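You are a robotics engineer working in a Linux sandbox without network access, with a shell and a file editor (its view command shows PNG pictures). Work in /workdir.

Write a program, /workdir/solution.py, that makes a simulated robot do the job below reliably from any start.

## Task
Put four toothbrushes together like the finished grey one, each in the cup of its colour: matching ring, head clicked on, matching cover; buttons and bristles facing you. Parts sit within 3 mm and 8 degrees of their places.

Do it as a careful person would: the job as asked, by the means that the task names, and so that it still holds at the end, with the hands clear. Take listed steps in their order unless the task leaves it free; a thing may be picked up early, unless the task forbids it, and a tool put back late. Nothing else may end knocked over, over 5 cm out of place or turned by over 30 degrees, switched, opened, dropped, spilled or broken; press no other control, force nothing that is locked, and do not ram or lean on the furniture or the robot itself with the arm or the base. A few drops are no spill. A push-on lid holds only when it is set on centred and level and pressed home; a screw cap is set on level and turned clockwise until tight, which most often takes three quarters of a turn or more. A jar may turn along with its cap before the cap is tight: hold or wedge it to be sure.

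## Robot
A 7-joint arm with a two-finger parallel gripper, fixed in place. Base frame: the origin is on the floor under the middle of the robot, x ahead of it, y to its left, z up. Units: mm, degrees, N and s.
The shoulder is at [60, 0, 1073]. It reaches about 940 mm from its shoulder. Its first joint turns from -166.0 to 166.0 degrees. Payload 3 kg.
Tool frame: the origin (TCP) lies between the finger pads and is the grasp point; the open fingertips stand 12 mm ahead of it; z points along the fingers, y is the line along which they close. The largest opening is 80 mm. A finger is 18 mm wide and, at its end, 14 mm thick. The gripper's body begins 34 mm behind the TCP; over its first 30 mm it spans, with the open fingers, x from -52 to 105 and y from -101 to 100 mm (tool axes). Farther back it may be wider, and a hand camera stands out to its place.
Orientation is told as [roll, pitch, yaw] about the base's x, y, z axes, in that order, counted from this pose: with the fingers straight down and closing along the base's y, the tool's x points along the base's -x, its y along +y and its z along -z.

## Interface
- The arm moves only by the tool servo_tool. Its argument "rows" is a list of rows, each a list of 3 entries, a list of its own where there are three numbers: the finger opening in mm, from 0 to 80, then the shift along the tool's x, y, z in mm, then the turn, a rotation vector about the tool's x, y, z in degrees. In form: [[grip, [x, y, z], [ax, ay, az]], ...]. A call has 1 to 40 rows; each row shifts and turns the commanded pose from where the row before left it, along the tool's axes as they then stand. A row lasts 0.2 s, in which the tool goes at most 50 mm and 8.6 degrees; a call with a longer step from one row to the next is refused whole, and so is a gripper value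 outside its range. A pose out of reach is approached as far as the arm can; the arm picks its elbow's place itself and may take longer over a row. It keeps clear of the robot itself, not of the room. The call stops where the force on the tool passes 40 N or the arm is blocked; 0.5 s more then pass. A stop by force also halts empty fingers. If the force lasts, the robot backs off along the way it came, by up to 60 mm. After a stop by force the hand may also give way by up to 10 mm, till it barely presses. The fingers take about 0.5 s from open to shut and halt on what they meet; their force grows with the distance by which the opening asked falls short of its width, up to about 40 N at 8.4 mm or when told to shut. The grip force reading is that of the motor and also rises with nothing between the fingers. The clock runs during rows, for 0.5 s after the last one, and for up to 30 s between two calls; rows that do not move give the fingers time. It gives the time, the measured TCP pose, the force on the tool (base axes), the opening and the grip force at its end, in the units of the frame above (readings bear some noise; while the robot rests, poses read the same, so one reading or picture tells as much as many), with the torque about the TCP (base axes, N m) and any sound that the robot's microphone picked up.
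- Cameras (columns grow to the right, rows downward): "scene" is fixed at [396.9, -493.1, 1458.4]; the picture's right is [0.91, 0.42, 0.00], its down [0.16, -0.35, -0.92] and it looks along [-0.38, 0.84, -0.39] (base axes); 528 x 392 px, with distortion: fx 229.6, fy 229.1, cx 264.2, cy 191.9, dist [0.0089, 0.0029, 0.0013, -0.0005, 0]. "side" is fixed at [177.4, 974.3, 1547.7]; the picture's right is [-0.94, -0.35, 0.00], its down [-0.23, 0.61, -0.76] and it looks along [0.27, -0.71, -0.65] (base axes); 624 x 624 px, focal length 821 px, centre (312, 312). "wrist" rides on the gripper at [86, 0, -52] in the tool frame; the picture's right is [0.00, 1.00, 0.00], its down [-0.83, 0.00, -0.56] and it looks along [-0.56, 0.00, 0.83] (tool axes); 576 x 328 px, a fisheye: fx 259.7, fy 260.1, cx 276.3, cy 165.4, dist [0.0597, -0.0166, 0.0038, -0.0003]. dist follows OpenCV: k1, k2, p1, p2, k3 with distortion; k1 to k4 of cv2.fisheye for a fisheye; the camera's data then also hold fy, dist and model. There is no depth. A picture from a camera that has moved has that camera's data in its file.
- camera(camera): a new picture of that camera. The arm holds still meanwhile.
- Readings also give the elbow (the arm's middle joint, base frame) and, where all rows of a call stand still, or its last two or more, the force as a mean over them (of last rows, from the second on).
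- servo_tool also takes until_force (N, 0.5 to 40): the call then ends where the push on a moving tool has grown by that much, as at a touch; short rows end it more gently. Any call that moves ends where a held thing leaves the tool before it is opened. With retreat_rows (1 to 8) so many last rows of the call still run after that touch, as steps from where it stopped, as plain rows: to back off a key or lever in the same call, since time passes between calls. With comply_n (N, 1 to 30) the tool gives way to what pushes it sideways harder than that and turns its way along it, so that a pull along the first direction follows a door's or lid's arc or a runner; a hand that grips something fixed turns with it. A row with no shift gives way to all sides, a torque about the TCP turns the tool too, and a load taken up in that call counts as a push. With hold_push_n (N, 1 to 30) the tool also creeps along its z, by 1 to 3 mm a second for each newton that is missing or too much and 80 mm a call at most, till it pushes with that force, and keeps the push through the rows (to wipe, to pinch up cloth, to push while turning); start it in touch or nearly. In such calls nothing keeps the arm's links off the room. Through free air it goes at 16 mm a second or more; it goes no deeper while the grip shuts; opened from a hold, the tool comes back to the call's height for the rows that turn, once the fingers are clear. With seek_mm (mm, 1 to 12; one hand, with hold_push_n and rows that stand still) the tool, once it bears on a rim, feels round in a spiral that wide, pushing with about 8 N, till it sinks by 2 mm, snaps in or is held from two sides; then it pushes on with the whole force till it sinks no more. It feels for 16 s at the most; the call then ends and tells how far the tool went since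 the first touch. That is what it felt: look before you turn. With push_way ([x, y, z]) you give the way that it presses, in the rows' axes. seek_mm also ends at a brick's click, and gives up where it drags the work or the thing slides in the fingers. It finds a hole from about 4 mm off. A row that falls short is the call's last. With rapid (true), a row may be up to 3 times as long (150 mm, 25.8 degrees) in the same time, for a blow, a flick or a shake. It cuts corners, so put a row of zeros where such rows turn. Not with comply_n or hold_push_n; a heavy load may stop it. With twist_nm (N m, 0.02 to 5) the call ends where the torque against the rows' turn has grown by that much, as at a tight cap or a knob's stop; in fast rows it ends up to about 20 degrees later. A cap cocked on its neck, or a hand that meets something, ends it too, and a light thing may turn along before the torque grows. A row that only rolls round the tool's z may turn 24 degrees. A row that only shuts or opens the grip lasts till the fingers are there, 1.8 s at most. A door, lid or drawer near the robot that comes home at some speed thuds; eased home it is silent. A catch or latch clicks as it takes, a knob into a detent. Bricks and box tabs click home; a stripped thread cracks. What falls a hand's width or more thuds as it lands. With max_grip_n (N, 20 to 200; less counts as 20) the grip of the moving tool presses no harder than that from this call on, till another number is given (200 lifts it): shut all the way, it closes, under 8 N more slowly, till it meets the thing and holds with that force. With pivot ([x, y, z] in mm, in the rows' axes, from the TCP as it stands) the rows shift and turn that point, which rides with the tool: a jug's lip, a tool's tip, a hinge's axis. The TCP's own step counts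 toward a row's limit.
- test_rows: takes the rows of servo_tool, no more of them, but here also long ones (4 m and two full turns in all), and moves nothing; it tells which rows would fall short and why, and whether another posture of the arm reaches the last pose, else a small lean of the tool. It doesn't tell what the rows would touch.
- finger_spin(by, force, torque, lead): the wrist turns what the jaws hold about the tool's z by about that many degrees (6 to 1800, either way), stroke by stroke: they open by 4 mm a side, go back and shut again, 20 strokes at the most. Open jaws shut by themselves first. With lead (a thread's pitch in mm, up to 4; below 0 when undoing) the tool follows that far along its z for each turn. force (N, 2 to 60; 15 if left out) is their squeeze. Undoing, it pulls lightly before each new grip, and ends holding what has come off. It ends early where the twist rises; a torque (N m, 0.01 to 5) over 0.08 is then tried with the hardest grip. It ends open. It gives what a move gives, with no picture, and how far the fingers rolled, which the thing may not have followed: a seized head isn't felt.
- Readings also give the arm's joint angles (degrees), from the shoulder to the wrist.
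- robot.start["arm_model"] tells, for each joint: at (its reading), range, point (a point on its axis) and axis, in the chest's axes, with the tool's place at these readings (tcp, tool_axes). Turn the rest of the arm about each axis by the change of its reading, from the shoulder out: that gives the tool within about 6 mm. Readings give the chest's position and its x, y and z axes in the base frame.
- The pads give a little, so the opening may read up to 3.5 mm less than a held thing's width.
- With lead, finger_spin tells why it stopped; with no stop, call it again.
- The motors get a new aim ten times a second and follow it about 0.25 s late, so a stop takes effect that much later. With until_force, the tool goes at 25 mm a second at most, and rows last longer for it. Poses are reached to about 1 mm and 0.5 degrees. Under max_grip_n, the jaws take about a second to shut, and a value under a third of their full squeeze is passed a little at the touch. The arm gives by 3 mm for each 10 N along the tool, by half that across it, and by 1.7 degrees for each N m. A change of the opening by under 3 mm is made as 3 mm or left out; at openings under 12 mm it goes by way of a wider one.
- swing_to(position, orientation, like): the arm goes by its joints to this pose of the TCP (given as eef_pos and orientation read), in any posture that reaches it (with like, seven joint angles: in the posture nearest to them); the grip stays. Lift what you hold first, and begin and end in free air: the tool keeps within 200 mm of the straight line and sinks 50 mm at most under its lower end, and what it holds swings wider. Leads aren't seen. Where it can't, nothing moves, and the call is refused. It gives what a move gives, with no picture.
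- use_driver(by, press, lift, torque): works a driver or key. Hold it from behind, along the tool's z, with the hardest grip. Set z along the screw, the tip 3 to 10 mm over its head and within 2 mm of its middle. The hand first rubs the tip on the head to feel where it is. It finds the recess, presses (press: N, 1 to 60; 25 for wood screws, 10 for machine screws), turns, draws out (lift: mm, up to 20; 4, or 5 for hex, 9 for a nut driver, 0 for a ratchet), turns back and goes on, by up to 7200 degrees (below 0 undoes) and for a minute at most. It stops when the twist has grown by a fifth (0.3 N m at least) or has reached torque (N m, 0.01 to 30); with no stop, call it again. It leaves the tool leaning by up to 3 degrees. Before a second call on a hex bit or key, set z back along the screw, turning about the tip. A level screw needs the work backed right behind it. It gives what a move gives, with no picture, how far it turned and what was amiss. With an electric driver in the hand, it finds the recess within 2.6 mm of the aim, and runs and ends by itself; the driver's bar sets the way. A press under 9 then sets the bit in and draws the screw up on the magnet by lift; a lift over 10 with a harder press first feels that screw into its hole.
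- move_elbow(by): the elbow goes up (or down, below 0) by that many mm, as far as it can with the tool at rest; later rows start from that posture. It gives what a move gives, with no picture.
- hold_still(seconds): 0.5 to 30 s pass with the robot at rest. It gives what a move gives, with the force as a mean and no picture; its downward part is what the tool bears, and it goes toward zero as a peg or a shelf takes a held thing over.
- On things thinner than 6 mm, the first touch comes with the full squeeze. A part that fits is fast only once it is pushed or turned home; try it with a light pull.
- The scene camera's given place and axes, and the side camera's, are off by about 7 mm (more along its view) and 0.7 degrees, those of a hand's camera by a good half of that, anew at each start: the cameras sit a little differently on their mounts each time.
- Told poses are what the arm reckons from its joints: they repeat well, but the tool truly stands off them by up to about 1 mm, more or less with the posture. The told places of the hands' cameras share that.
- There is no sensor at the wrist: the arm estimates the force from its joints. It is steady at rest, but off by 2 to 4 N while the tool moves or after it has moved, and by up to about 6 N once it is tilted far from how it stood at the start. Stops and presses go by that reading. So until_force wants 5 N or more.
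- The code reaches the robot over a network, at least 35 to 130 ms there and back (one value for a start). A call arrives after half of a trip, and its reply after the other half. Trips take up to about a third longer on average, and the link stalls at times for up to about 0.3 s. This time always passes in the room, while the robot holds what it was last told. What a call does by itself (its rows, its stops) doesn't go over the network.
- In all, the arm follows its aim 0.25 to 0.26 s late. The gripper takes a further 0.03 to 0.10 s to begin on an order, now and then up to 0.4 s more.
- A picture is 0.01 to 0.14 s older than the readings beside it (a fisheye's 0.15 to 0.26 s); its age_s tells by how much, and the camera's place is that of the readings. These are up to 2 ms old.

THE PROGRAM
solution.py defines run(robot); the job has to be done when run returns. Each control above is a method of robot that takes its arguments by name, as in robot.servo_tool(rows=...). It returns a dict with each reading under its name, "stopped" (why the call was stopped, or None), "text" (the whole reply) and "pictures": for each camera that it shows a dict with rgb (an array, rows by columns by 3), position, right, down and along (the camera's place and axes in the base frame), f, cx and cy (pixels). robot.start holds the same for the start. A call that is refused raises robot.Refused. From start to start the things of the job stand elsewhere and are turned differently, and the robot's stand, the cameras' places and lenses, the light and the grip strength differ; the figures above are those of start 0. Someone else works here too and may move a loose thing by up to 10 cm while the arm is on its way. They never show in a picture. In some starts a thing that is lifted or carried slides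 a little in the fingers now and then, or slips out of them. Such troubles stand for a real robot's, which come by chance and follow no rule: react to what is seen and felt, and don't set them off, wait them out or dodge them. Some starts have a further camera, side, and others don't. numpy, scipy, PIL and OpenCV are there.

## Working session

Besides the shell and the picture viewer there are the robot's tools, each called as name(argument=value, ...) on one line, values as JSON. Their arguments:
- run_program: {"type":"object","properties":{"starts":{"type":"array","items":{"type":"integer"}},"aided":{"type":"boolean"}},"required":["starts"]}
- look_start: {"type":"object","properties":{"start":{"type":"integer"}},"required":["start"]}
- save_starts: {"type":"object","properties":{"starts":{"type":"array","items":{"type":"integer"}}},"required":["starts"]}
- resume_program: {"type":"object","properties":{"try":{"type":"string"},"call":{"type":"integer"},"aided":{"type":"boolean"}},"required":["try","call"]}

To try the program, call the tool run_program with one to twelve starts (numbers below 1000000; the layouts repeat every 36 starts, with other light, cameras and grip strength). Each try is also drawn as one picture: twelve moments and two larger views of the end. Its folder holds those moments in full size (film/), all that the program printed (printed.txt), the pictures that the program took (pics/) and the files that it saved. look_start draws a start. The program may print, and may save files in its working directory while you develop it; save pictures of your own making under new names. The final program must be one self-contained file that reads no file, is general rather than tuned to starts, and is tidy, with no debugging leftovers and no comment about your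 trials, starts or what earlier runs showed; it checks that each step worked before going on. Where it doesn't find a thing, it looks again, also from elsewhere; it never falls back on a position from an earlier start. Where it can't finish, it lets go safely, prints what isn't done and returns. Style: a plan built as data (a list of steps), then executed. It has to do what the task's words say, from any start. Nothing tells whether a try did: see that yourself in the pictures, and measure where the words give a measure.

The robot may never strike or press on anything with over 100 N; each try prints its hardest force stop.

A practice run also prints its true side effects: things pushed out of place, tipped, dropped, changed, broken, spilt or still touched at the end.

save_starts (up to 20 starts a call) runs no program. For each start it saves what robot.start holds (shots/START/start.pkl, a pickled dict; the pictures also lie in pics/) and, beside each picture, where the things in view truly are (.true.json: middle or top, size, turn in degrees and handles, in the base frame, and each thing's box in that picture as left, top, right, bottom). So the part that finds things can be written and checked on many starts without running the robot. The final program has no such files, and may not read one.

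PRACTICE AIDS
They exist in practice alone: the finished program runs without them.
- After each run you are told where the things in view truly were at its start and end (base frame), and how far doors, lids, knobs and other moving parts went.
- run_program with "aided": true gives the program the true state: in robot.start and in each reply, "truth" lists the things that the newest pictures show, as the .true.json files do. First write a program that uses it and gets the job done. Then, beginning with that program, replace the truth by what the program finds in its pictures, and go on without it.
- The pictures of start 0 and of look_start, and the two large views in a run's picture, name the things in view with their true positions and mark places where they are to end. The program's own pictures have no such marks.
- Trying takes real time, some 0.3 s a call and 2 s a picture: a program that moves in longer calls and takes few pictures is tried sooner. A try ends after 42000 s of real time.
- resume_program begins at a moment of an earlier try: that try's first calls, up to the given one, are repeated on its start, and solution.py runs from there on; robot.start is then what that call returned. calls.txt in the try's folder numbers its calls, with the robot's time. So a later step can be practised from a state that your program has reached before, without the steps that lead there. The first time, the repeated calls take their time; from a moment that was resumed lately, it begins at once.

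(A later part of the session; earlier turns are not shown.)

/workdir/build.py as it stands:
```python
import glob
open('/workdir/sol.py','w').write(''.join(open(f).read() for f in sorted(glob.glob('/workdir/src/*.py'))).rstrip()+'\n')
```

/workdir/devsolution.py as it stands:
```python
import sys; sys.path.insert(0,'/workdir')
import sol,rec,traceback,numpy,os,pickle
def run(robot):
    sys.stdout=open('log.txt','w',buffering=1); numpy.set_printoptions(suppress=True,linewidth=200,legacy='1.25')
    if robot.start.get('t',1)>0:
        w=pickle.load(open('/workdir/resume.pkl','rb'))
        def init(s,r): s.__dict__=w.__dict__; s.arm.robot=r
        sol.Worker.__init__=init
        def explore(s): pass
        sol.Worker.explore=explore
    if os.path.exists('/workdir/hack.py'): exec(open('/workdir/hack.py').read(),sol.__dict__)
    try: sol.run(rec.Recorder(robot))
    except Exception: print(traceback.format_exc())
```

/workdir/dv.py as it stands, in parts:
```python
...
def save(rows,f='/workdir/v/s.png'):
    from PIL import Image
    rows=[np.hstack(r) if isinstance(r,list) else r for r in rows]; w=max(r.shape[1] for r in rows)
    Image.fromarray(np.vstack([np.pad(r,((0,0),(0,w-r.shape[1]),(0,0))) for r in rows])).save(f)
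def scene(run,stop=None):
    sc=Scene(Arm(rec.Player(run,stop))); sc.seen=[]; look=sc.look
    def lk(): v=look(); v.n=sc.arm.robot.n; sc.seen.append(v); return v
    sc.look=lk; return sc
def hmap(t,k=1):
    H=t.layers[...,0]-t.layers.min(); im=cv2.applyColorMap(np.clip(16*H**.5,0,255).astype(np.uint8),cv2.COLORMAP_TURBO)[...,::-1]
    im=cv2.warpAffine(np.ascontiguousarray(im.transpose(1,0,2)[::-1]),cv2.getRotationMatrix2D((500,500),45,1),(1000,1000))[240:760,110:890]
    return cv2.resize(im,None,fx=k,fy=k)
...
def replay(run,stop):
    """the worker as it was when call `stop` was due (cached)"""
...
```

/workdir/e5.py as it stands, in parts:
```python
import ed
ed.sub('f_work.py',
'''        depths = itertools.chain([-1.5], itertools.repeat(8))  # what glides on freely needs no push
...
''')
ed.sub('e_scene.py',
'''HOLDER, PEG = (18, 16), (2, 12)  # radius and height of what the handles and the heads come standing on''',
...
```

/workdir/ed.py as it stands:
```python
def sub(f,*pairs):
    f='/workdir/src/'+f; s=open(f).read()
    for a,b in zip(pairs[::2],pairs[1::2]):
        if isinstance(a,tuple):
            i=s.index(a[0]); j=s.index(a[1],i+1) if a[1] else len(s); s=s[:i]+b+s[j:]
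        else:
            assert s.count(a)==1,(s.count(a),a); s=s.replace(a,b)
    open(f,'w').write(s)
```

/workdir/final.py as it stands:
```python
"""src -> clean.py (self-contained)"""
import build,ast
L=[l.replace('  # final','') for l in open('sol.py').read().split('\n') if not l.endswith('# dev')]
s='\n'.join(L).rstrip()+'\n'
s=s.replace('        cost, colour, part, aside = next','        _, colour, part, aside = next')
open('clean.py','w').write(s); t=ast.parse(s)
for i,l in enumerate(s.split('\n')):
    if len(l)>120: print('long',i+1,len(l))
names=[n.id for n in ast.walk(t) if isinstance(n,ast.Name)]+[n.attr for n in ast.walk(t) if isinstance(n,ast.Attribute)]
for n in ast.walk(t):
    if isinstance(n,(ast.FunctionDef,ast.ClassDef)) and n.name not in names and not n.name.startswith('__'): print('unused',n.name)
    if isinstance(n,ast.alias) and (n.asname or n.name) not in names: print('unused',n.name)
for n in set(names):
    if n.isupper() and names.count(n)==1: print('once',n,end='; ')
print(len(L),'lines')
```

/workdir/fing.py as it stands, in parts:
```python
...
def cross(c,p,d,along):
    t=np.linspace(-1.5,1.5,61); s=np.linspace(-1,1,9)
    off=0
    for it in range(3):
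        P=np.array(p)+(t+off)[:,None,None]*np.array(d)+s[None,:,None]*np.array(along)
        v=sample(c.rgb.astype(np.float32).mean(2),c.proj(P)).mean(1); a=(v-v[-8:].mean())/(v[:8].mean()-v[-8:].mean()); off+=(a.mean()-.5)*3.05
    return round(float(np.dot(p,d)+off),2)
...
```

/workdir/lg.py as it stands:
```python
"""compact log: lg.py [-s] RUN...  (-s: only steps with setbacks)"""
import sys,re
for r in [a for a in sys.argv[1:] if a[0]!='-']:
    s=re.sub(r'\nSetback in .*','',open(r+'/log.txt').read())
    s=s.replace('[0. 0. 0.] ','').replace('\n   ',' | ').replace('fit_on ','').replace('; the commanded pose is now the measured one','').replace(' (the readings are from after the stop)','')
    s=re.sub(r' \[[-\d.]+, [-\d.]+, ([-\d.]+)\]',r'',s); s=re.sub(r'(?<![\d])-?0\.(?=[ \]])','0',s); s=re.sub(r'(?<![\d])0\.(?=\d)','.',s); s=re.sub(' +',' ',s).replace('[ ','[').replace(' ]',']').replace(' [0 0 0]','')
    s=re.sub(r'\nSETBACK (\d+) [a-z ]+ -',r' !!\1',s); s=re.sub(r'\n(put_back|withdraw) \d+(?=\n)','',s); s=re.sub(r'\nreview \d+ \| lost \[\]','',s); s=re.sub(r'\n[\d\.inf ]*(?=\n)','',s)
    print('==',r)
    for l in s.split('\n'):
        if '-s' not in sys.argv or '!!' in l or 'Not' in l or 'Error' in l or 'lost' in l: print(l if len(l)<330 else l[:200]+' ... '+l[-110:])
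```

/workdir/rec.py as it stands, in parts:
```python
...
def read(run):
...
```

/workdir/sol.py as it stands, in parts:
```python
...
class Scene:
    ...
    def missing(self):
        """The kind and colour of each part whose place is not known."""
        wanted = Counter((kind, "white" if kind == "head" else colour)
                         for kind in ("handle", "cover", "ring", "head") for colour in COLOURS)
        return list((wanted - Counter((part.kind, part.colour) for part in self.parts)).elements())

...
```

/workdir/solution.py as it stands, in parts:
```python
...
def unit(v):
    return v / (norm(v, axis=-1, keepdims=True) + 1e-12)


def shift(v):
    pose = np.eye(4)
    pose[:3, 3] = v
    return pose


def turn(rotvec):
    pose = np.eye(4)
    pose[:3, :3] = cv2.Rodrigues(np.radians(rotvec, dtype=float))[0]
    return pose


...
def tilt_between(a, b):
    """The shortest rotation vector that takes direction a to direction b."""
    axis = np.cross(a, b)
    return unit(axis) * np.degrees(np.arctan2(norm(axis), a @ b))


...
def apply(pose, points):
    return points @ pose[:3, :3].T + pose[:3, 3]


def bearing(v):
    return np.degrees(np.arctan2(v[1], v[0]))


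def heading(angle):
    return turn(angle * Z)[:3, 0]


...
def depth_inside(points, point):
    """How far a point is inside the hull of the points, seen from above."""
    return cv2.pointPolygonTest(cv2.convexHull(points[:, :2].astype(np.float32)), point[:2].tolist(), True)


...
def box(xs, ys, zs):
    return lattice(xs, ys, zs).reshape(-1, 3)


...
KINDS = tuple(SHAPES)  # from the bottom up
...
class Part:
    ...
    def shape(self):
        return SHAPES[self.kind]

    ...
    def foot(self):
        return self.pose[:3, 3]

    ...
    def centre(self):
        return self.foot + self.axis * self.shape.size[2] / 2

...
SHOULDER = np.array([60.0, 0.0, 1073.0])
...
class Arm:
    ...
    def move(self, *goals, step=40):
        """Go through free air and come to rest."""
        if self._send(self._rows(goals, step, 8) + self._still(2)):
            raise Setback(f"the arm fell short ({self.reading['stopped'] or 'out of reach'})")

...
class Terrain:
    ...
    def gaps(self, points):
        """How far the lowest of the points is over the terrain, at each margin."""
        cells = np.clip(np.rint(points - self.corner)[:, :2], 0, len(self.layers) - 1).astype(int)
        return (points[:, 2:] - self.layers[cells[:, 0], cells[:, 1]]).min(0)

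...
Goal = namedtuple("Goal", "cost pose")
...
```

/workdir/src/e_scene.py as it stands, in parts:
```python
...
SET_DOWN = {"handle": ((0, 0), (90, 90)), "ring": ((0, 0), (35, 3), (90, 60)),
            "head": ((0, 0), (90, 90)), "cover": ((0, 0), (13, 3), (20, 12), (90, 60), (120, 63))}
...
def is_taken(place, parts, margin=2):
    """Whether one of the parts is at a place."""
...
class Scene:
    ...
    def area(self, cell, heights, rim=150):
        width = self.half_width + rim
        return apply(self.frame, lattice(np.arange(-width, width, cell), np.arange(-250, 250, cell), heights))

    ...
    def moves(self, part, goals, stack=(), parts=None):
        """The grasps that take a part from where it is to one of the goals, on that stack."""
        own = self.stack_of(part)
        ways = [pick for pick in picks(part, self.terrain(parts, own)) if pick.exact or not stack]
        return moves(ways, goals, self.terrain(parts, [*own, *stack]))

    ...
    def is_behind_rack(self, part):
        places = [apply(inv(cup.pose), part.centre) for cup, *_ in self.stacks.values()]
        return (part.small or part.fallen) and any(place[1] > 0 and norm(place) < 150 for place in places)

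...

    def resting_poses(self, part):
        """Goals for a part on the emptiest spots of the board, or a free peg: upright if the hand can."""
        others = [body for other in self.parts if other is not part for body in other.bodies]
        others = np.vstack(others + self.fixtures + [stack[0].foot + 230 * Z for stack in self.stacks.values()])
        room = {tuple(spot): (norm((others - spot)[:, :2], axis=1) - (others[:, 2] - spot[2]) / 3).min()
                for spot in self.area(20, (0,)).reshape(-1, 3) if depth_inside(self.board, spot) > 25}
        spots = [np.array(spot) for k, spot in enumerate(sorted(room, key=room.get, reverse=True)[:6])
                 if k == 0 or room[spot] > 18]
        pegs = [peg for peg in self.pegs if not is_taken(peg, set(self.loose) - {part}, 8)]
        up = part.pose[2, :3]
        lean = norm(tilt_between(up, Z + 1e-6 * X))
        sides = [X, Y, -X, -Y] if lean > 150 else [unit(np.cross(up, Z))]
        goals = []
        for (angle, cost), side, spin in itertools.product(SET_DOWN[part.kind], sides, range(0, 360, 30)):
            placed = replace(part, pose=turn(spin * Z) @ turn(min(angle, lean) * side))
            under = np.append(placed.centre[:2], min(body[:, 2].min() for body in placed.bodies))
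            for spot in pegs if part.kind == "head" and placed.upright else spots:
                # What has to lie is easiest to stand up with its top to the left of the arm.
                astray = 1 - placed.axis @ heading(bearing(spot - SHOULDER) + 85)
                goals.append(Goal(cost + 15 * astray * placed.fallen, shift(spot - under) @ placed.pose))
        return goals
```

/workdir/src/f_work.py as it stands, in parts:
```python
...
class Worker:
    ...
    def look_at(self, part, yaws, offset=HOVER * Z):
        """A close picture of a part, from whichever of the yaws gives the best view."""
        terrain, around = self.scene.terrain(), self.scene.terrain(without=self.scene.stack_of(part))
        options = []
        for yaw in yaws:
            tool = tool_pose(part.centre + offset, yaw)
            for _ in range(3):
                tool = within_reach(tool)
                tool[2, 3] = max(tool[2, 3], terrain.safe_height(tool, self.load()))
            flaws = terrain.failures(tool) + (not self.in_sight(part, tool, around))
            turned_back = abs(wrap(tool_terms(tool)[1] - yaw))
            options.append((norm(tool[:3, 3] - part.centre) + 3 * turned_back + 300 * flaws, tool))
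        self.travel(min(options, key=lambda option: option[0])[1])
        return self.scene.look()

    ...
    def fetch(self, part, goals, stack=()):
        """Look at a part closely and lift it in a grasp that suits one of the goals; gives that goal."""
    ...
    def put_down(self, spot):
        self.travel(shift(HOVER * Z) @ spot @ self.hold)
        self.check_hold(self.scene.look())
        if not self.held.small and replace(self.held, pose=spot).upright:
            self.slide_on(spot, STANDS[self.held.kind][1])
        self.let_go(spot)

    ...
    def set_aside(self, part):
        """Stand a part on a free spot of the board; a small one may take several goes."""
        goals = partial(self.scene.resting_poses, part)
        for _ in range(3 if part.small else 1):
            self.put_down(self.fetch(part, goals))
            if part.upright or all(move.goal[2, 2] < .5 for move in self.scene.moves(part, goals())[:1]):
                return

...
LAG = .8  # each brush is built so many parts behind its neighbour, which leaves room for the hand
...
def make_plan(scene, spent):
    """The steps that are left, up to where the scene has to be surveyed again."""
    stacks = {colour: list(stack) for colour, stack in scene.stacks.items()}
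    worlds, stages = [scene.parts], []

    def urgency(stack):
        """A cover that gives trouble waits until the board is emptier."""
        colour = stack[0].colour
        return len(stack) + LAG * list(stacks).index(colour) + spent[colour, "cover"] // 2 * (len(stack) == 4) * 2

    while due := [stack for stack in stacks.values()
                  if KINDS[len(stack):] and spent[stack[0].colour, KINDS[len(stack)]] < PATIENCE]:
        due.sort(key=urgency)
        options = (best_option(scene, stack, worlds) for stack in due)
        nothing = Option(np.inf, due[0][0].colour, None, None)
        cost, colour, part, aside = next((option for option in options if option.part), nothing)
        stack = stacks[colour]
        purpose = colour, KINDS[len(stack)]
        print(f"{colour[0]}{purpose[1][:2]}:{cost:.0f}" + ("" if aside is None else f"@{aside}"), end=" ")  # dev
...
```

View /workdir/v/m.png

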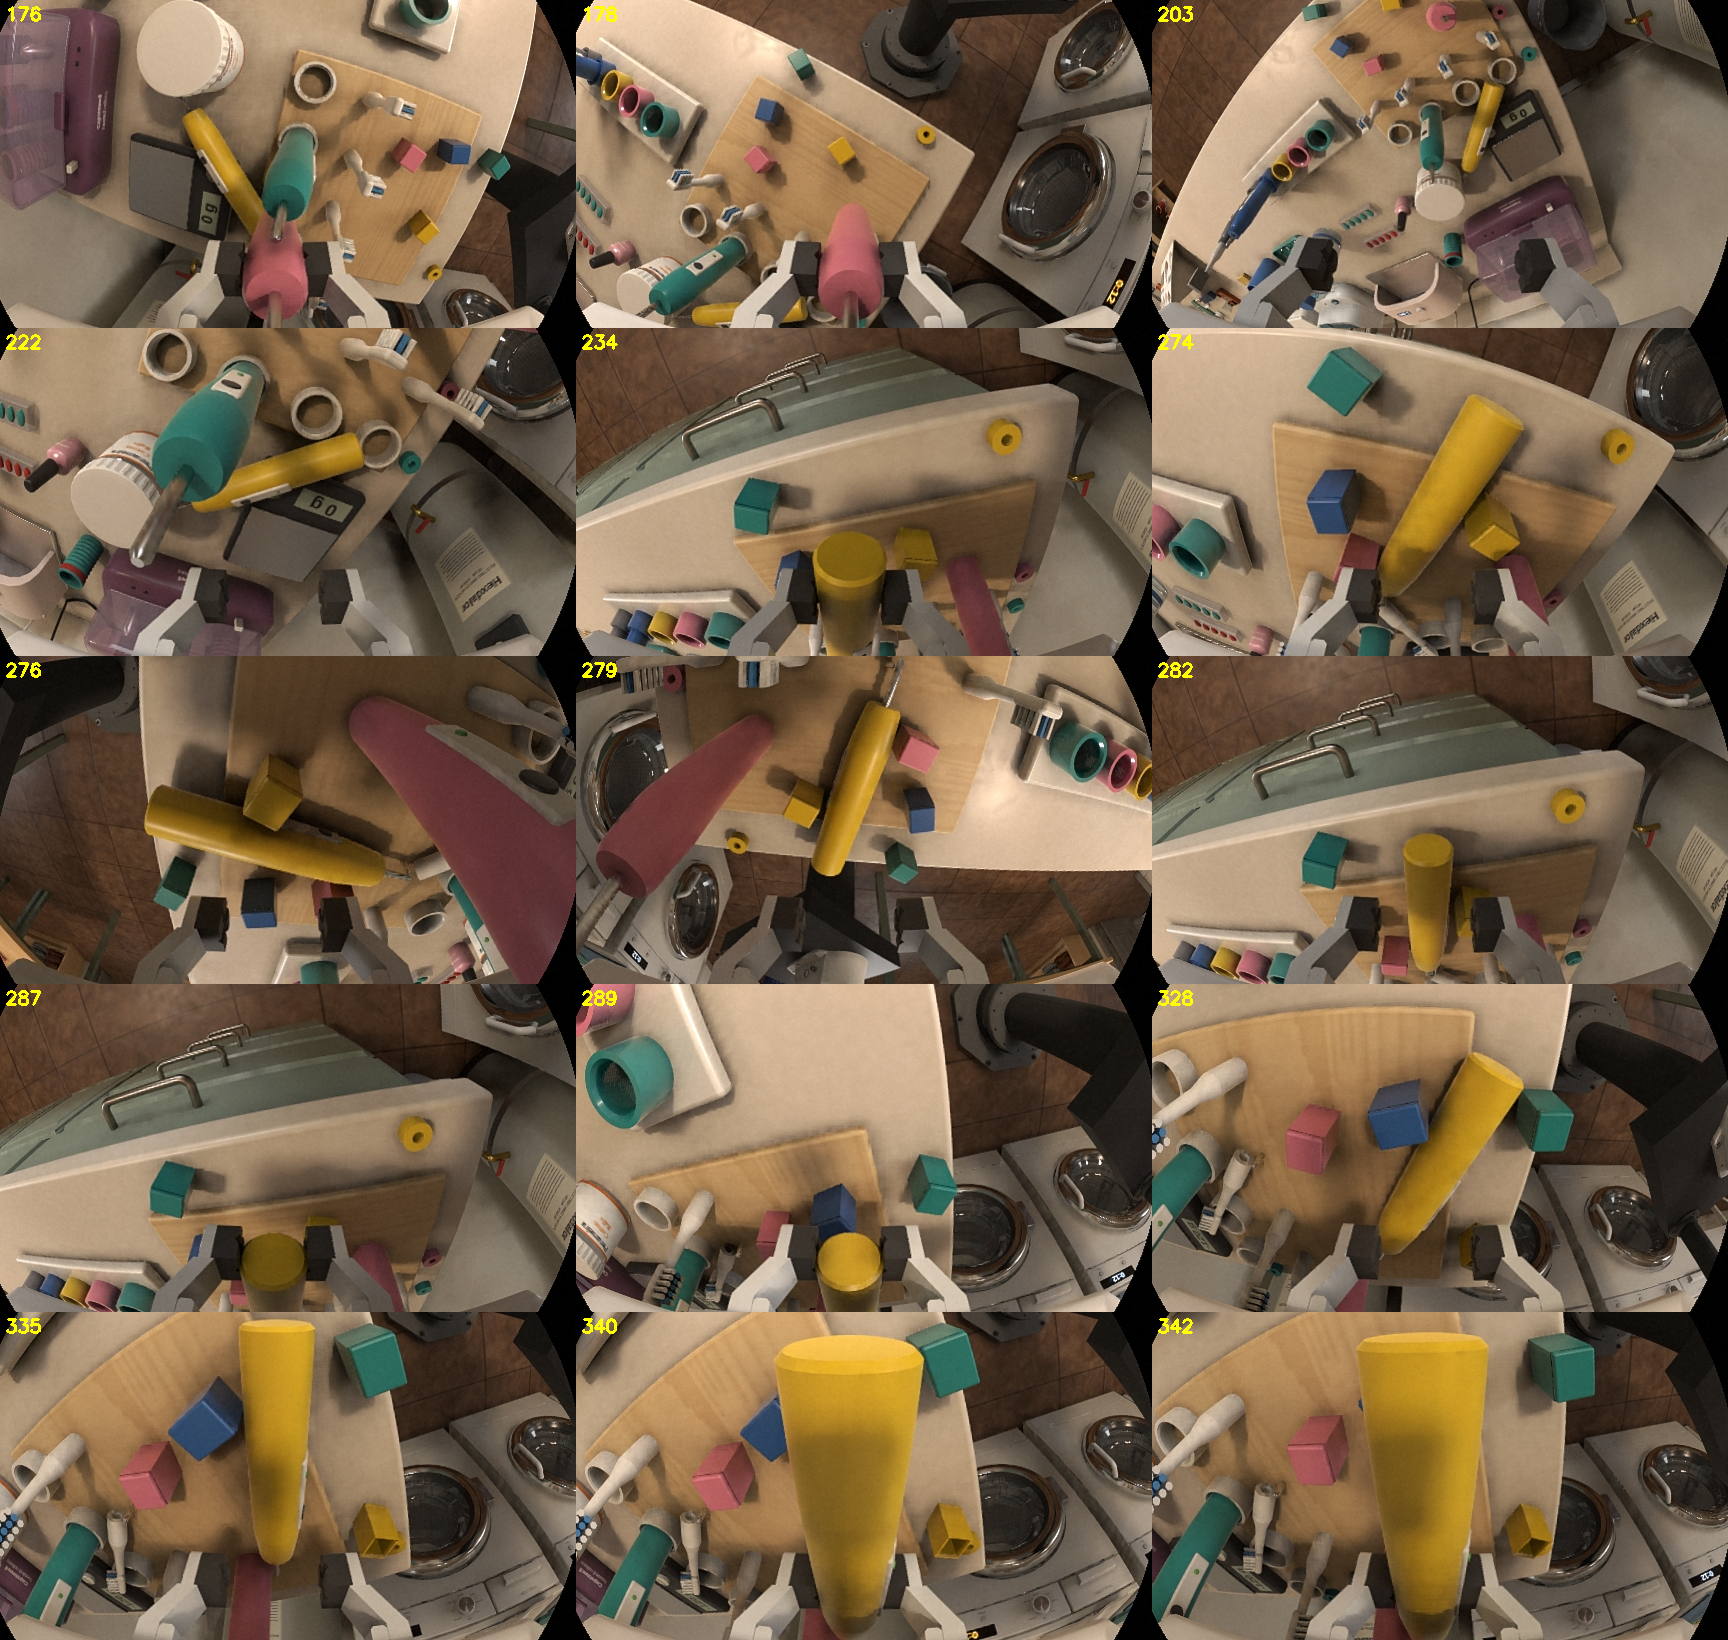

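```bash
cd /workdir && cat hack_drop.py; for r in runs/0{19,20,22,23,24,25,26,27,28,29,31,38}_*; do [ -f $r/log.txt ] && grep -H -A1 "^set_aside.*\(handle\|head\)" $r/log.txt | grep grasp | sed 's/.log.txt-//; s/runs.//' ; done
```

```text
# dev only: let one long part fall early in its carry
_send0=Arm._send; _lift0=Worker.lift; _st={}
def _lift(w):
    if 'rng' not in _st:
        r=_st['rng']=np.random.default_rng(int(w.arm.robot.start['pictures']['wrist']['rgb'].sum())+SALT)
        _st['kind']=r.choice(KINDS_TO_DROP); _st['left']=int(r.integers(4))
    if w.held.kind==_st['kind']:
        _st['left']-=1
    _lift0(w)
    if _st['left']==-1: _st['armed']=True; _st['left']=-5
def _send(a,rows,**kw):
    if _st.get('armed') and len(rows)>6:
        _st['armed']=False; k=int(len(rows)*_st['rng'].uniform(.05,.55)); print('   DROP',_st['kind'],k,len(rows))
        _send0(a,rows[:k]+[[a.opening+5]+r[1:] for r in rows[k:k+3]]); _send0(a,a._still(3)); a.reading=dict(a.reading,stopped='the held thing left the tool'); return True
    return _send0(a,rows,**kw)
Arm._send=_send; Worker.lift=_lift
020_start0   grasp 24 68 [(45, 30), (90, 30)]
020_start0   grasp 99 73 [(87, 1), (90, 5)]
020_start0   grasp 99 73 [(90, 4), (90, 5)]
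026_start22   grasp 103 14 [(60, 0), (-30, 0)]
026_start22   grasp 32 74 [(150, 31), (90, 55)]
026_start30   grasp 117 106 [(52, 4), (-30, 5)]
026_start30   grasp 31 106 [(150, 41), (90, 50)]
026_start30   grasp 15 74 [(105, 27), (60, 25)]
026_start30   grasp 34 73 [(148, 50), (120, 45)]
027_start20   grasp 121 126 [(60, 1), (0, 0)]
027_start20   grasp 32 85 [(180, 31), (90, 60)]
027_start20   grasp 20 106 [(211, 21), (45, 40)]
027_start30   grasp 55 126 [(-43, 36), (90, 55)]
027_start30   grasp 7 68 [(45, 15), (60, 0)]
027_start30   grasp 103 73 [(31, 1), (-30, 5)]
027_start30   grasp 32 73 [(150, 49), (120, 45)]
027_start35   grasp 34 65 [(150, 16), (90, 60)]
027_start35   grasp 33 75 [(-20, 30), (90, 50)]
027_start35   grasp 33 75 [(-21, 30), (90, 50)]
027_start35   grasp 101 15 [(139, 1), (120, 2)]
027_start35   grasp 35 74 [(120, 30), (90, 55)]
028_start11   grasp 108 73 [(-15, 9), (150, 15)]
028_start11   grasp 41 73 [(150, 34), (90, 60)]
028_start35   grasp 35 65 [(111, 26), (90, 60)]
028_start35   grasp 46 66 [(111, 26), (90, 60)]
028_start35   grasp 102 14 [(138, 1), (120, 1)]
028_start35   grasp 40 74 [(120, 30), (90, 60)]
028_start5   grasp 31 74 [(138, 35), (90, 55)]
029_start121   grasp 134 20 [(157, 25), (0, 30)]
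029_start121   grasp 42 106 [(177, 42), (90, 50)]
```

```bash
cd /workdir && cat > e7.py <<'E'
import ed
ed.sub('e_scene.py',
 ('    def resting_poses(',''),'''    def lies_clear(self, part, terrain):
        """Whether a long part would lie wholly on the board and away from all else."""
        half, length = part.shape.size[0] / 2, part.shape.extras[0][:, 2].max()
        shadow = apply(part.pose, box((-half, half), (-half, half), np.linspace(0, length, 12)))
        shadow[:, 2] = self.frame[2, 3]
        return terrain.gaps(shadow)[-3] > -1 and all(depth_inside(self.board, point) > 0 for point in shadow)

    def resting_poses(self, part):
        """Goals for a part on the emptiest spots of the board, or a free peg: upright if the hand can."""
        others = [body for other in self.parts if other is not part for body in other.bodies]
        others = np.vstack(others + self.fixtures + [stack[0].foot + 230 * Z for stack in self.stacks.values()])
        spots = np.array([spot for spot in self.area(20, (0,)).reshape(-1, 3) if depth_inside(self.board, spot) > 25])
        room = np.array([(norm((others - spot)[:, :2], axis=1) - (others - spot)[:, 2] / 3).min() for spot in spots])
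        spots, count = spots[np.argsort(-room)], np.clip((room > 18).sum(), 1, 6)
        pegs = [peg for peg in self.pegs if not is_taken(peg, set(self.loose) - {part}, 8)]
        terrain, up = self.terrain(without=[part]), part.pose[2, :3]
        lean = norm(tilt_between(up, Z + 1e-6 * X))
        sides = [X, Y, -X, -Y] if lean > 150 else [unit(np.cross(up, Z))]
        goals = []
        for (angle, cost), side, spin in itertools.product(SET_DOWN[part.kind], sides, range(0, 360, 30)):
            placed = replace(part, pose=turn(spin * Z) @ turn(min(angle, lean) * side))
            pose = shift(-np.append(placed.centre[:2], min(body[:, 2].min() for body in placed.bodies))) @ placed.pose
            places = pegs if part.kind == "head" and placed.upright else spots[:count]
            if placed.fallen and not part.small:
                places = [spot for spot in spots if self.lies_clear(replace(part, pose=shift(spot) @ pose), terrain)]
            for place in places[:6]:
                # What has to lie is easiest to stand up with its top to the left of the arm.
                astray = 1 - placed.axis @ heading(bearing(place - SHOULDER) + 85)
                goals.append(Goal(cost + 15 * astray * placed.fallen, shift(place) @ pose))
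        return goals

    def can_stand_up(self, part):
        """Whether one move brings a part onto its foot."""
        return any(move.goal[2, 2] > .5 for move in self.moves(part, self.resting_poses(part))[:1])


''')
ed.sub('f_work.py',
 '''        goals = partial(self.scene.resting_poses, part)
        for _ in range(3 if part.small else 1):
            self.put_down(self.fetch(part, goals))
            if part.upright or all(move.goal[2, 2] < .5 for move in self.scene.moves(part, goals())[:1]):
''','''        for _ in range(3):
            self.put_down(self.fetch(part, partial(self.scene.resting_poses, part)))
            if part.upright or not (part.small and self.scene.can_stand_up(part)):
''',
 ('    def urgency(stack):','    while due'),'''    hemmed_in = [part.colour for part in scene.loose if part.kind == "handle" and part.fallen
                 and not (scene.is_behind_rack(part) or scene.can_stand_up(part))]

    def urgency(stack):
        """A fallen handle that is hemmed in, or a cover that gives trouble, waits until the board is emptier."""
        colour = stack[0].colour
        waits = {"handle": 2.5 * (colour in hemmed_in), "cover": spent[colour, "cover"] // 2 * 2}
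        return len(stack) + LAG * list(stacks).index(colour) + waits.get(KINDS[len(stack)], 0)

''',
 'worlds, stages = [scene.parts], []\n\n','worlds, stages = [scene.parts], []\n')
E
tail -5 src/e_scene.py | cat -A | cut -c1-40; python e7.py; python final.py; cp devsolution.py solution.py; sed -n '/^def make_plan/,/while due/p' src/f_work.py
```

```text
            for spot in pegs if part.kin
                # What has to lie is eas
                astray = 1 - placed.axis
                goals.append(Goal(cost +
        return goals$
unused run
once MORPH_TOPHAT; once INTER_LINEAR; once BORDER_REPLICATE; once MORPH_ELLIPSE; 1807 lines
def make_plan(scene, spent):
    """The steps that are left, up to where the scene has to be surveyed again."""
    stacks = {colour: list(stack) for colour, stack in scene.stacks.items()}
    worlds, stages = [scene.parts], []
    hemmed_in = [part.colour for part in scene.loose if part.kind == "handle" and part.fallen
                 and not (scene.is_behind_rack(part) or scene.can_stand_up(part))]

    def urgency(stack):
        """A fallen handle that is hemmed in, or a cover that gives trouble, waits until the board is emptier."""
        colour = stack[0].colour
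        waits = {"handle": 2.5 * (colour in hemmed_in), "cover": spent[colour, "cover"] // 2 * 2}
        return len(stack) + LAG * list(stacks).index(colour) + waits.get(KINDS[len(stack)], 0)

    while due := [stack for stack in stacks.values()
```

run_program(starts=[2042,2043,2044], aided=true)

```text
start 2042: the program ran to its end; ended at 806 s after 425 calls; force stops 0; side effects: none; picture: runs/042_start2042/film.png
truly, at the start (base frame, mm): toothbrush handle middle [538.0, 506.0, 950.0], turned -45.0 degrees; marker ring middle [436.0, 479.0, 872.0], turned 68.0 degrees; bristle cover middle [717.0, 377.0, 874.0], turned 97.0 degrees; toothbrush handle middle [499.0, 545.0, 950.0], turned -45.0 degrees; marker ring middle [415.0, 345.0, 864.0], turned -82.0 degrees; bristle cover middle [382.0, 389.0, 874.0], turned -138.0 degrees; toothbrush handle middle [459.0, 585.0, 950.0], turned -45.0 degrees; marker ring middle [484.0, 383.0, 872.0], turned -148.0 degrees; bristle cover middle [536.0, 365.0, 870.0], turned 41.0 degrees; toothbrush handle middle [578.0, 466.0, 950.0], turned -45.0 degrees; marker ring middle [349.0, 429.0, 864.0], turned 86.0 degrees; bristle cover middle [581.0, 519.0, 874.0], turned -135.0 degrees; brush head middle [420.0, 546.0, 910.0], turned -45.0 degrees; brush head middle [460.0, 507.0, 910.0], turned -45.0 degrees; brush head middle [500.0, 467.0, 910.0], turned -45.0 degrees; brush head middle [539.0, 427.0, 910.0], turned -45.0 degrees
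truly, at the end (base frame, mm): toothbrush handle middle [597.0, 349.0, 958.0], turned -46.0 degrees; marker ring middle [597.0, 349.0, 1015.0], turned -52.0 degrees; bristle cover middle [594.0, 347.0, 1092.0], turned 135.0 degrees; toothbrush handle middle [632.0, 315.0, 958.0], turned -45.0 degrees; marker ring middle [632.0, 315.0, 1015.0], turned -53.0 degrees; bristle cover middle [630.0, 311.0, 1092.0], turned -45.0 degrees; toothbrush handle middle [668.0, 279.0, 958.0], turned -45.0 degrees; marker ring middle [667.0, 280.0, 1015.0], turned -118.0 degrees; bristle cover middle [665.0, 276.0, 1092.0], turned -45.0 degrees; toothbrush handle middle [704.0, 244.0, 958.0], turned -45.0 degrees; marker ring middle [704.0, 243.0, 1015.0], turned 57.0 degrees; bristle cover middle [701.0, 242.0, 1092.0], turned -45.0 degrees; brush head middle [595.0, 348.0, 1062.0], turned -45.0 degrees; brush head middle [631.0, 313.0, 1062.0], turned -45.0 degrees; brush head middle [666.0, 278.0, 1062.0], turned -45.0 degrees; brush head middle [702.0, 242.0, 1062.0], turned -45.0 degrees

start 2043: the program ran to its end; ended at 1156 s after 674 calls; force stops 1, the hardest at 40 N; side effects: none; picture: runs/042_start2043/film.png
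truly, at the start (base frame, mm): toothbrush handle middle [545.0, 508.0, 950.0], turned -46.0 degrees; marker ring middle [438.0, 622.0, 864.0], turned -106.0 degrees; bristle cover middle [426.0, 337.0, 874.0], turned -164.0 degrees; toothbrush handle middle [506.0, 548.0, 950.0], turned -46.0 degrees; marker ring middle [394.0, 569.0, 864.0], turned 130.0 degrees; bristle cover middle [487.0, 424.0, 882.0], turned 28.0 degrees; toothbrush handle middle [467.0, 588.0, 950.0], turned -46.0 degrees; marker ring middle [318.0, 440.0, 864.0], turned -121.0 degrees; bristle cover middle [407.0, 437.0, 882.0], turned 20.0 degrees; toothbrush handle middle [584.0, 467.0, 950.0], turned -46.0 degrees; marker ring middle [515.0, 287.0, 864.0], turned -153.0 degrees; bristle cover middle [640.0, 445.0, 874.0], turned 131.0 degrees; brush head middle [428.0, 550.0, 910.0], turned -46.0 degrees; brush head middle [467.0, 510.0, 910.0], turned -46.0 degrees; brush head middle [506.0, 470.0, 910.0], turned -46.0 degrees; brush head middle [545.0, 429.0, 910.0], turned -46.0 degrees
truly, at the end (base frame, mm): toothbrush handle middle [598.0, 349.0, 958.0], turned -45.0 degrees; marker ring middle [598.0, 349.0, 1015.0], turned -137.0 degrees; bristle cover middle [595.0, 346.0, 1092.0], turned -45.0 degrees; toothbrush handle middle [632.0, 314.0, 958.0], turned -45.0 degrees; marker ring middle [632.0, 315.0, 1015.0], turned 85.0 degrees; bristle cover middle [630.0, 312.0, 1092.0], turned 135.0 degrees; toothbrush handle middle [669.0, 280.0, 958.0], turned -44.0 degrees; marker ring middle [669.0, 280.0, 1015.0], turned -76.0 degrees; bristle cover middle [666.0, 276.0, 1092.0], turned 135.0 degrees; toothbrush handle middle [704.0, 244.0, 958.0], turned -45.0 degrees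; marker ring middle [704.0, 244.0, 1015.0], turned -124.0 degrees; bristle cover middle [688.0, 472.0, 874.0], turned 120.0 degrees; brush head middle [596.0, 347.0, 1062.0], turned -45.0 degrees; brush head middle [631.0, 312.0, 1062.0], turned -45.0 degrees; brush head middle [667.0, 278.0, 1062.0], turned -44.0 degrees; brush head middle [702.0, 242.0, 1062.0], turned -45.0 degrees

start 2044: the program ran to its end; ended at 882 s after 463 calls; force stops 0; side effects: none; picture: runs/042_start2044/film.png
truly, at the start (base frame, mm): toothbrush handle middle [538.0, 435.0, 950.0], turned -45.0 degrees; marker ring middle [550.0, 196.0, 864.0], turned -18.0 degrees; bristle cover middle [405.0, 282.0, 874.0], turned -88.0 degrees; toothbrush handle middle [499.0, 474.0, 950.0], turned -45.0 degrees; marker ring middle [373.0, 337.0, 864.0], turned 117.0 degrees; bristle cover middle [371.0, 487.0, 877.0], turned -96.0 degrees; toothbrush handle middle [459.0, 514.0, 950.0], turned -45.0 degrees; marker ring middle [338.0, 444.0, 864.0], turned -11.0 degrees; bristle cover middle [645.0, 356.0, 874.0], turned -167.0 degrees; toothbrush handle middle [578.0, 395.0, 950.0], turned -45.0 degrees; marker ring middle [323.0, 394.0, 869.0], turned -5.0 degrees; bristle cover middle [576.0, 152.0, 874.0], turned 153.0 degrees; brush head middle [420.0, 476.0, 910.0], turned -45.0 degrees; brush head middle [460.0, 436.0, 910.0], turned -45.0 degrees; brush head middle [500.0, 396.0, 910.0], turned -45.0 degrees; brush head middle [539.0, 357.0, 910.0], turned -45.0 degrees
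truly, at the end (base frame, mm): toothbrush handle middle [597.0, 279.0, 958.0], turned -45.0 degrees; marker ring middle [597.0, 280.0, 1015.0], turned 43.0 degrees; bristle cover middle [594.0, 276.0, 1092.0], turned -45.0 degrees; toothbrush handle middle [633.0, 244.0, 958.0], turned -45.0 degrees; marker ring middle [634.0, 244.0, 1015.0], turned 72.0 degrees; bristle cover middle [630.0, 241.0, 1092.0], turned -45.0 degrees; toothbrush handle middle [669.0, 209.0, 958.0], turned -45.0 degrees; marker ring middle [669.0, 209.0, 1015.0], turned 169.0 degrees; bristle cover middle [666.0, 206.0, 1092.0], turned 135.0 degrees; toothbrush handle middle [704.0, 174.0, 958.0], turned -45.0 degrees; marker ring middle [704.0, 174.0, 1015.0], turned 40.0 degrees; bristle cover middle [701.0, 171.0, 1092.0], turned 135.0 degrees; brush head middle [595.0, 277.0, 1062.0], turned -45.0 degrees; brush head middle [631.0, 242.0, 1062.0], turned -45.0 degrees; brush head middle [667.0, 207.0, 1062.0], turned -45.0 degrees; brush head middle [702.0, 172.0, 1062.0], turned -45.0 degrees
```

```bash
cd /workdir && python lg.py runs/042_start2043; python lg.py -s runs/042_start2042 runs/042_start2044
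```

```text
== runs/042_start2043

explore 0
bha:42 yha:27 bri:18 pha:26 yri:9 bhe:8 tha:26 pri:25 yhe:6 bco:47@1 tri:10 phe:6 yco:6 the:6 pco:6 tco:9 
blue handle blue 39 | grasp 42 134 [(-1, 10), (0, 10)] | w 21.4 | short .8 | seen .66 [0 -.1 -.2]
set_aside blue cover 56 !!61 it is not where it was
review 61 | lost ['blue cover']
yha:27 bri:18 pha:26 yri:9 bhe:8 tha:26 pri:25 yhe:6 tri:14 phe:6 yco:6 the:6 pco:6 tco:9 bco:inf 
yellow handle yellow 90 | grasp 27 116 [(134, 40), (135, 40)] | w 24.2 | short 1.1 | seen .66 [0 -.3 -.1]
blue ring blue 107 | grasp 18 15 [(50, 10), (80, 10)] | w 17.1 | track .75 [-.8 -.1 0] | short 1.1 | seen .5 [.2 .1 .6]
pink handle pink 124 | grasp 26 116 [(119, 40), (120, 40)] | w 23.9 | short .9 | seen .78 [-.5 -.2 .2]
yellow ring yellow 141 | grasp 9 14 [(50, 0), (95, 0)] | w 18.0 | track .72 [-.3 .1 0] | short .6 | seen .51 [0 0 .8]
square blue 158 | track .76 [-.1 .2 0] | spin -.7
white head blue 160 | grasp 6 68 [(44, 0), (45, 0)] | w 12.1 | track .53 [.3 -.2 0] | short 12.3 | short 6.4 | push 20 snap | seen .47 [.1 0 .1]
teal handle teal 179 | grasp 26 116 [(119, 40), (120, 40)] | w 23.9 | short -.2 | seen .75 [-.1 -.6 -.2]
pink ring pink 196 | grasp 25 18 [(130, 20), (85, 20)] | w 18.0 | track .79 [-.5 .1 0] | short .7 | seen .49 [-.1 -.1 1.7]
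square yellow 213 | track .86 [0 .1 0] | spin .8
white head yellow 215 | grasp 6 68 [(44, 0), (45, 0)] | w 12.1 | track .59 [.3 -.3 0] | short 6.5 | short 6.4 | push 20 snap | seen .45 [-.3 0 .1]
teal ring teal 234 | grasp 14 14 [(130, 0), (100, 0)] | w 18.0 | track .73 [-.2 .1 0] | short .6 | seen .5 [0 .1 .1]
square pink 251 | track .82 [.2 -.2 0] | spin 2.4
white head pink 253 | grasp 6 68 [(44, 0), (45, 0)] | w 12.1 | track .64 [0 .1 0] | short 6.1 | short 5.8 | push 20 snap | seen .53 [-.2 -.6 -.4]
yellow cover yellow 273 | grasp 6 16 [(21, 0), (135, 0)] | w 20.5 | short .4 | seen .92 [-.1 0 .1] [0 0 2.]
square teal 290 | track .77 [.1 0 0] | spin 1.4
white head teal 292 | grasp 6 68 [(44, 0), (45, 0)] | w 12.1 | track .58 | short 6.5 | short 6.6 | push 20 snap | seen .48 [.2 -.3 0]
pink cover pink 311 | grasp 6 16 [(29, 0), (135, 0)] | w 20.5 | short 24.2 | short 23.5 | short .5 | seen .85 [-.1 -.5 .4] [0 0 -1.]
teal cover teal 331 | grasp 9 16 [(16, 0), (135, 0)] | w 20.5 | short .1 | seen 1.0 [-.1 -.2 -.1]
bco:inf 
bco:inf 
bco:inf 
bco:inf 
bco:inf 
bco:inf 
bco:inf 
bco:inf 
bco:inf 
bco:inf 
inspect blue 667
inspect yellow 667 | seen .89 [0 .1 .9] [0 0 -1.]
inspect pink 669 | seen .93 [-.2 0 .1] [0 0 -1.]
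inspect teal 671 | seen .98 [.5 .1 .8] [0 0 1.]
Not done: the blue brush lacks its cover.

== runs/042_start2042
set_aside yellow cover 273 | grasp 80 16 [(130, 15), (-30, 15)] | w 17.7 !!289 the arm fell short (stopped in row 4: the held thing left the tool)
== runs/042_start2044
set_aside pink cover 355 | grasp 11 22 [(85, 24), (60, 0)] !!367 something is in the way of the fingers
```

```bash
cd /workdir && python tl.py runs/042_start2043 -c | grep -v "^   " | grep -v snap; cat pv.py; cat > t78.py <<'E'
from dv import *
import io,contextlib
run='runs/042_start2043'
with contextlib.redirect_stdout(io.StringIO()): w=replay(run,91)
sc=w.scene
print(sc.missing(),[(str(p),p.centre.round(0),round(p.match,2)) for p in sc.loose if p.kind=='cover'])
C=rec.read(run)
ims=[C[n][2]['pictures']['wrist']['rgb'] for n in range(57,92) if C[n][0]=='camera']
save([[hmap(sc.terrain(),1)],[ims[0],ims[1],ims[7]],[ims[11],ims[12],ims[14]]])
E
python t78.py
```

```text
261 None stopped in row 1: the force on the tool passed its limit at 40 N (the readings are from after the stop); the commanded pose is now the measured one
"""pv.py RUN n n n ... : wrist pictures of those calls"""
import sys,rec,numpy as np,cv2
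from PIL import Image
C=rec.read(sys.argv[1]); ims=[]
for n in sys.argv[2:]:
    im=C[int(n)][2]['pictures']['wrist']['rgb'].copy(); cv2.putText(im,n,(5,20),0,.6,(255,255,0),2); ims.append(im)
k=2 if len(ims) in(2,4) else min(3,len(ims))
while len(ims)%k: ims.append(ims[0]*0)
Image.fromarray(np.vstack([np.hstack(ims[i:i+k]) for i in range(0,len(ims),k)])).save('v/s.png')
[] [('yellow cover', array([407., 437., 881.]), 0.89), ('pink cover', array([487., 424., 881.]), 0.86), ('teal cover', array([426., 337., 873.]), 0.94), ('blue cover', array([688., 473., 874.]), 0.9)]
```

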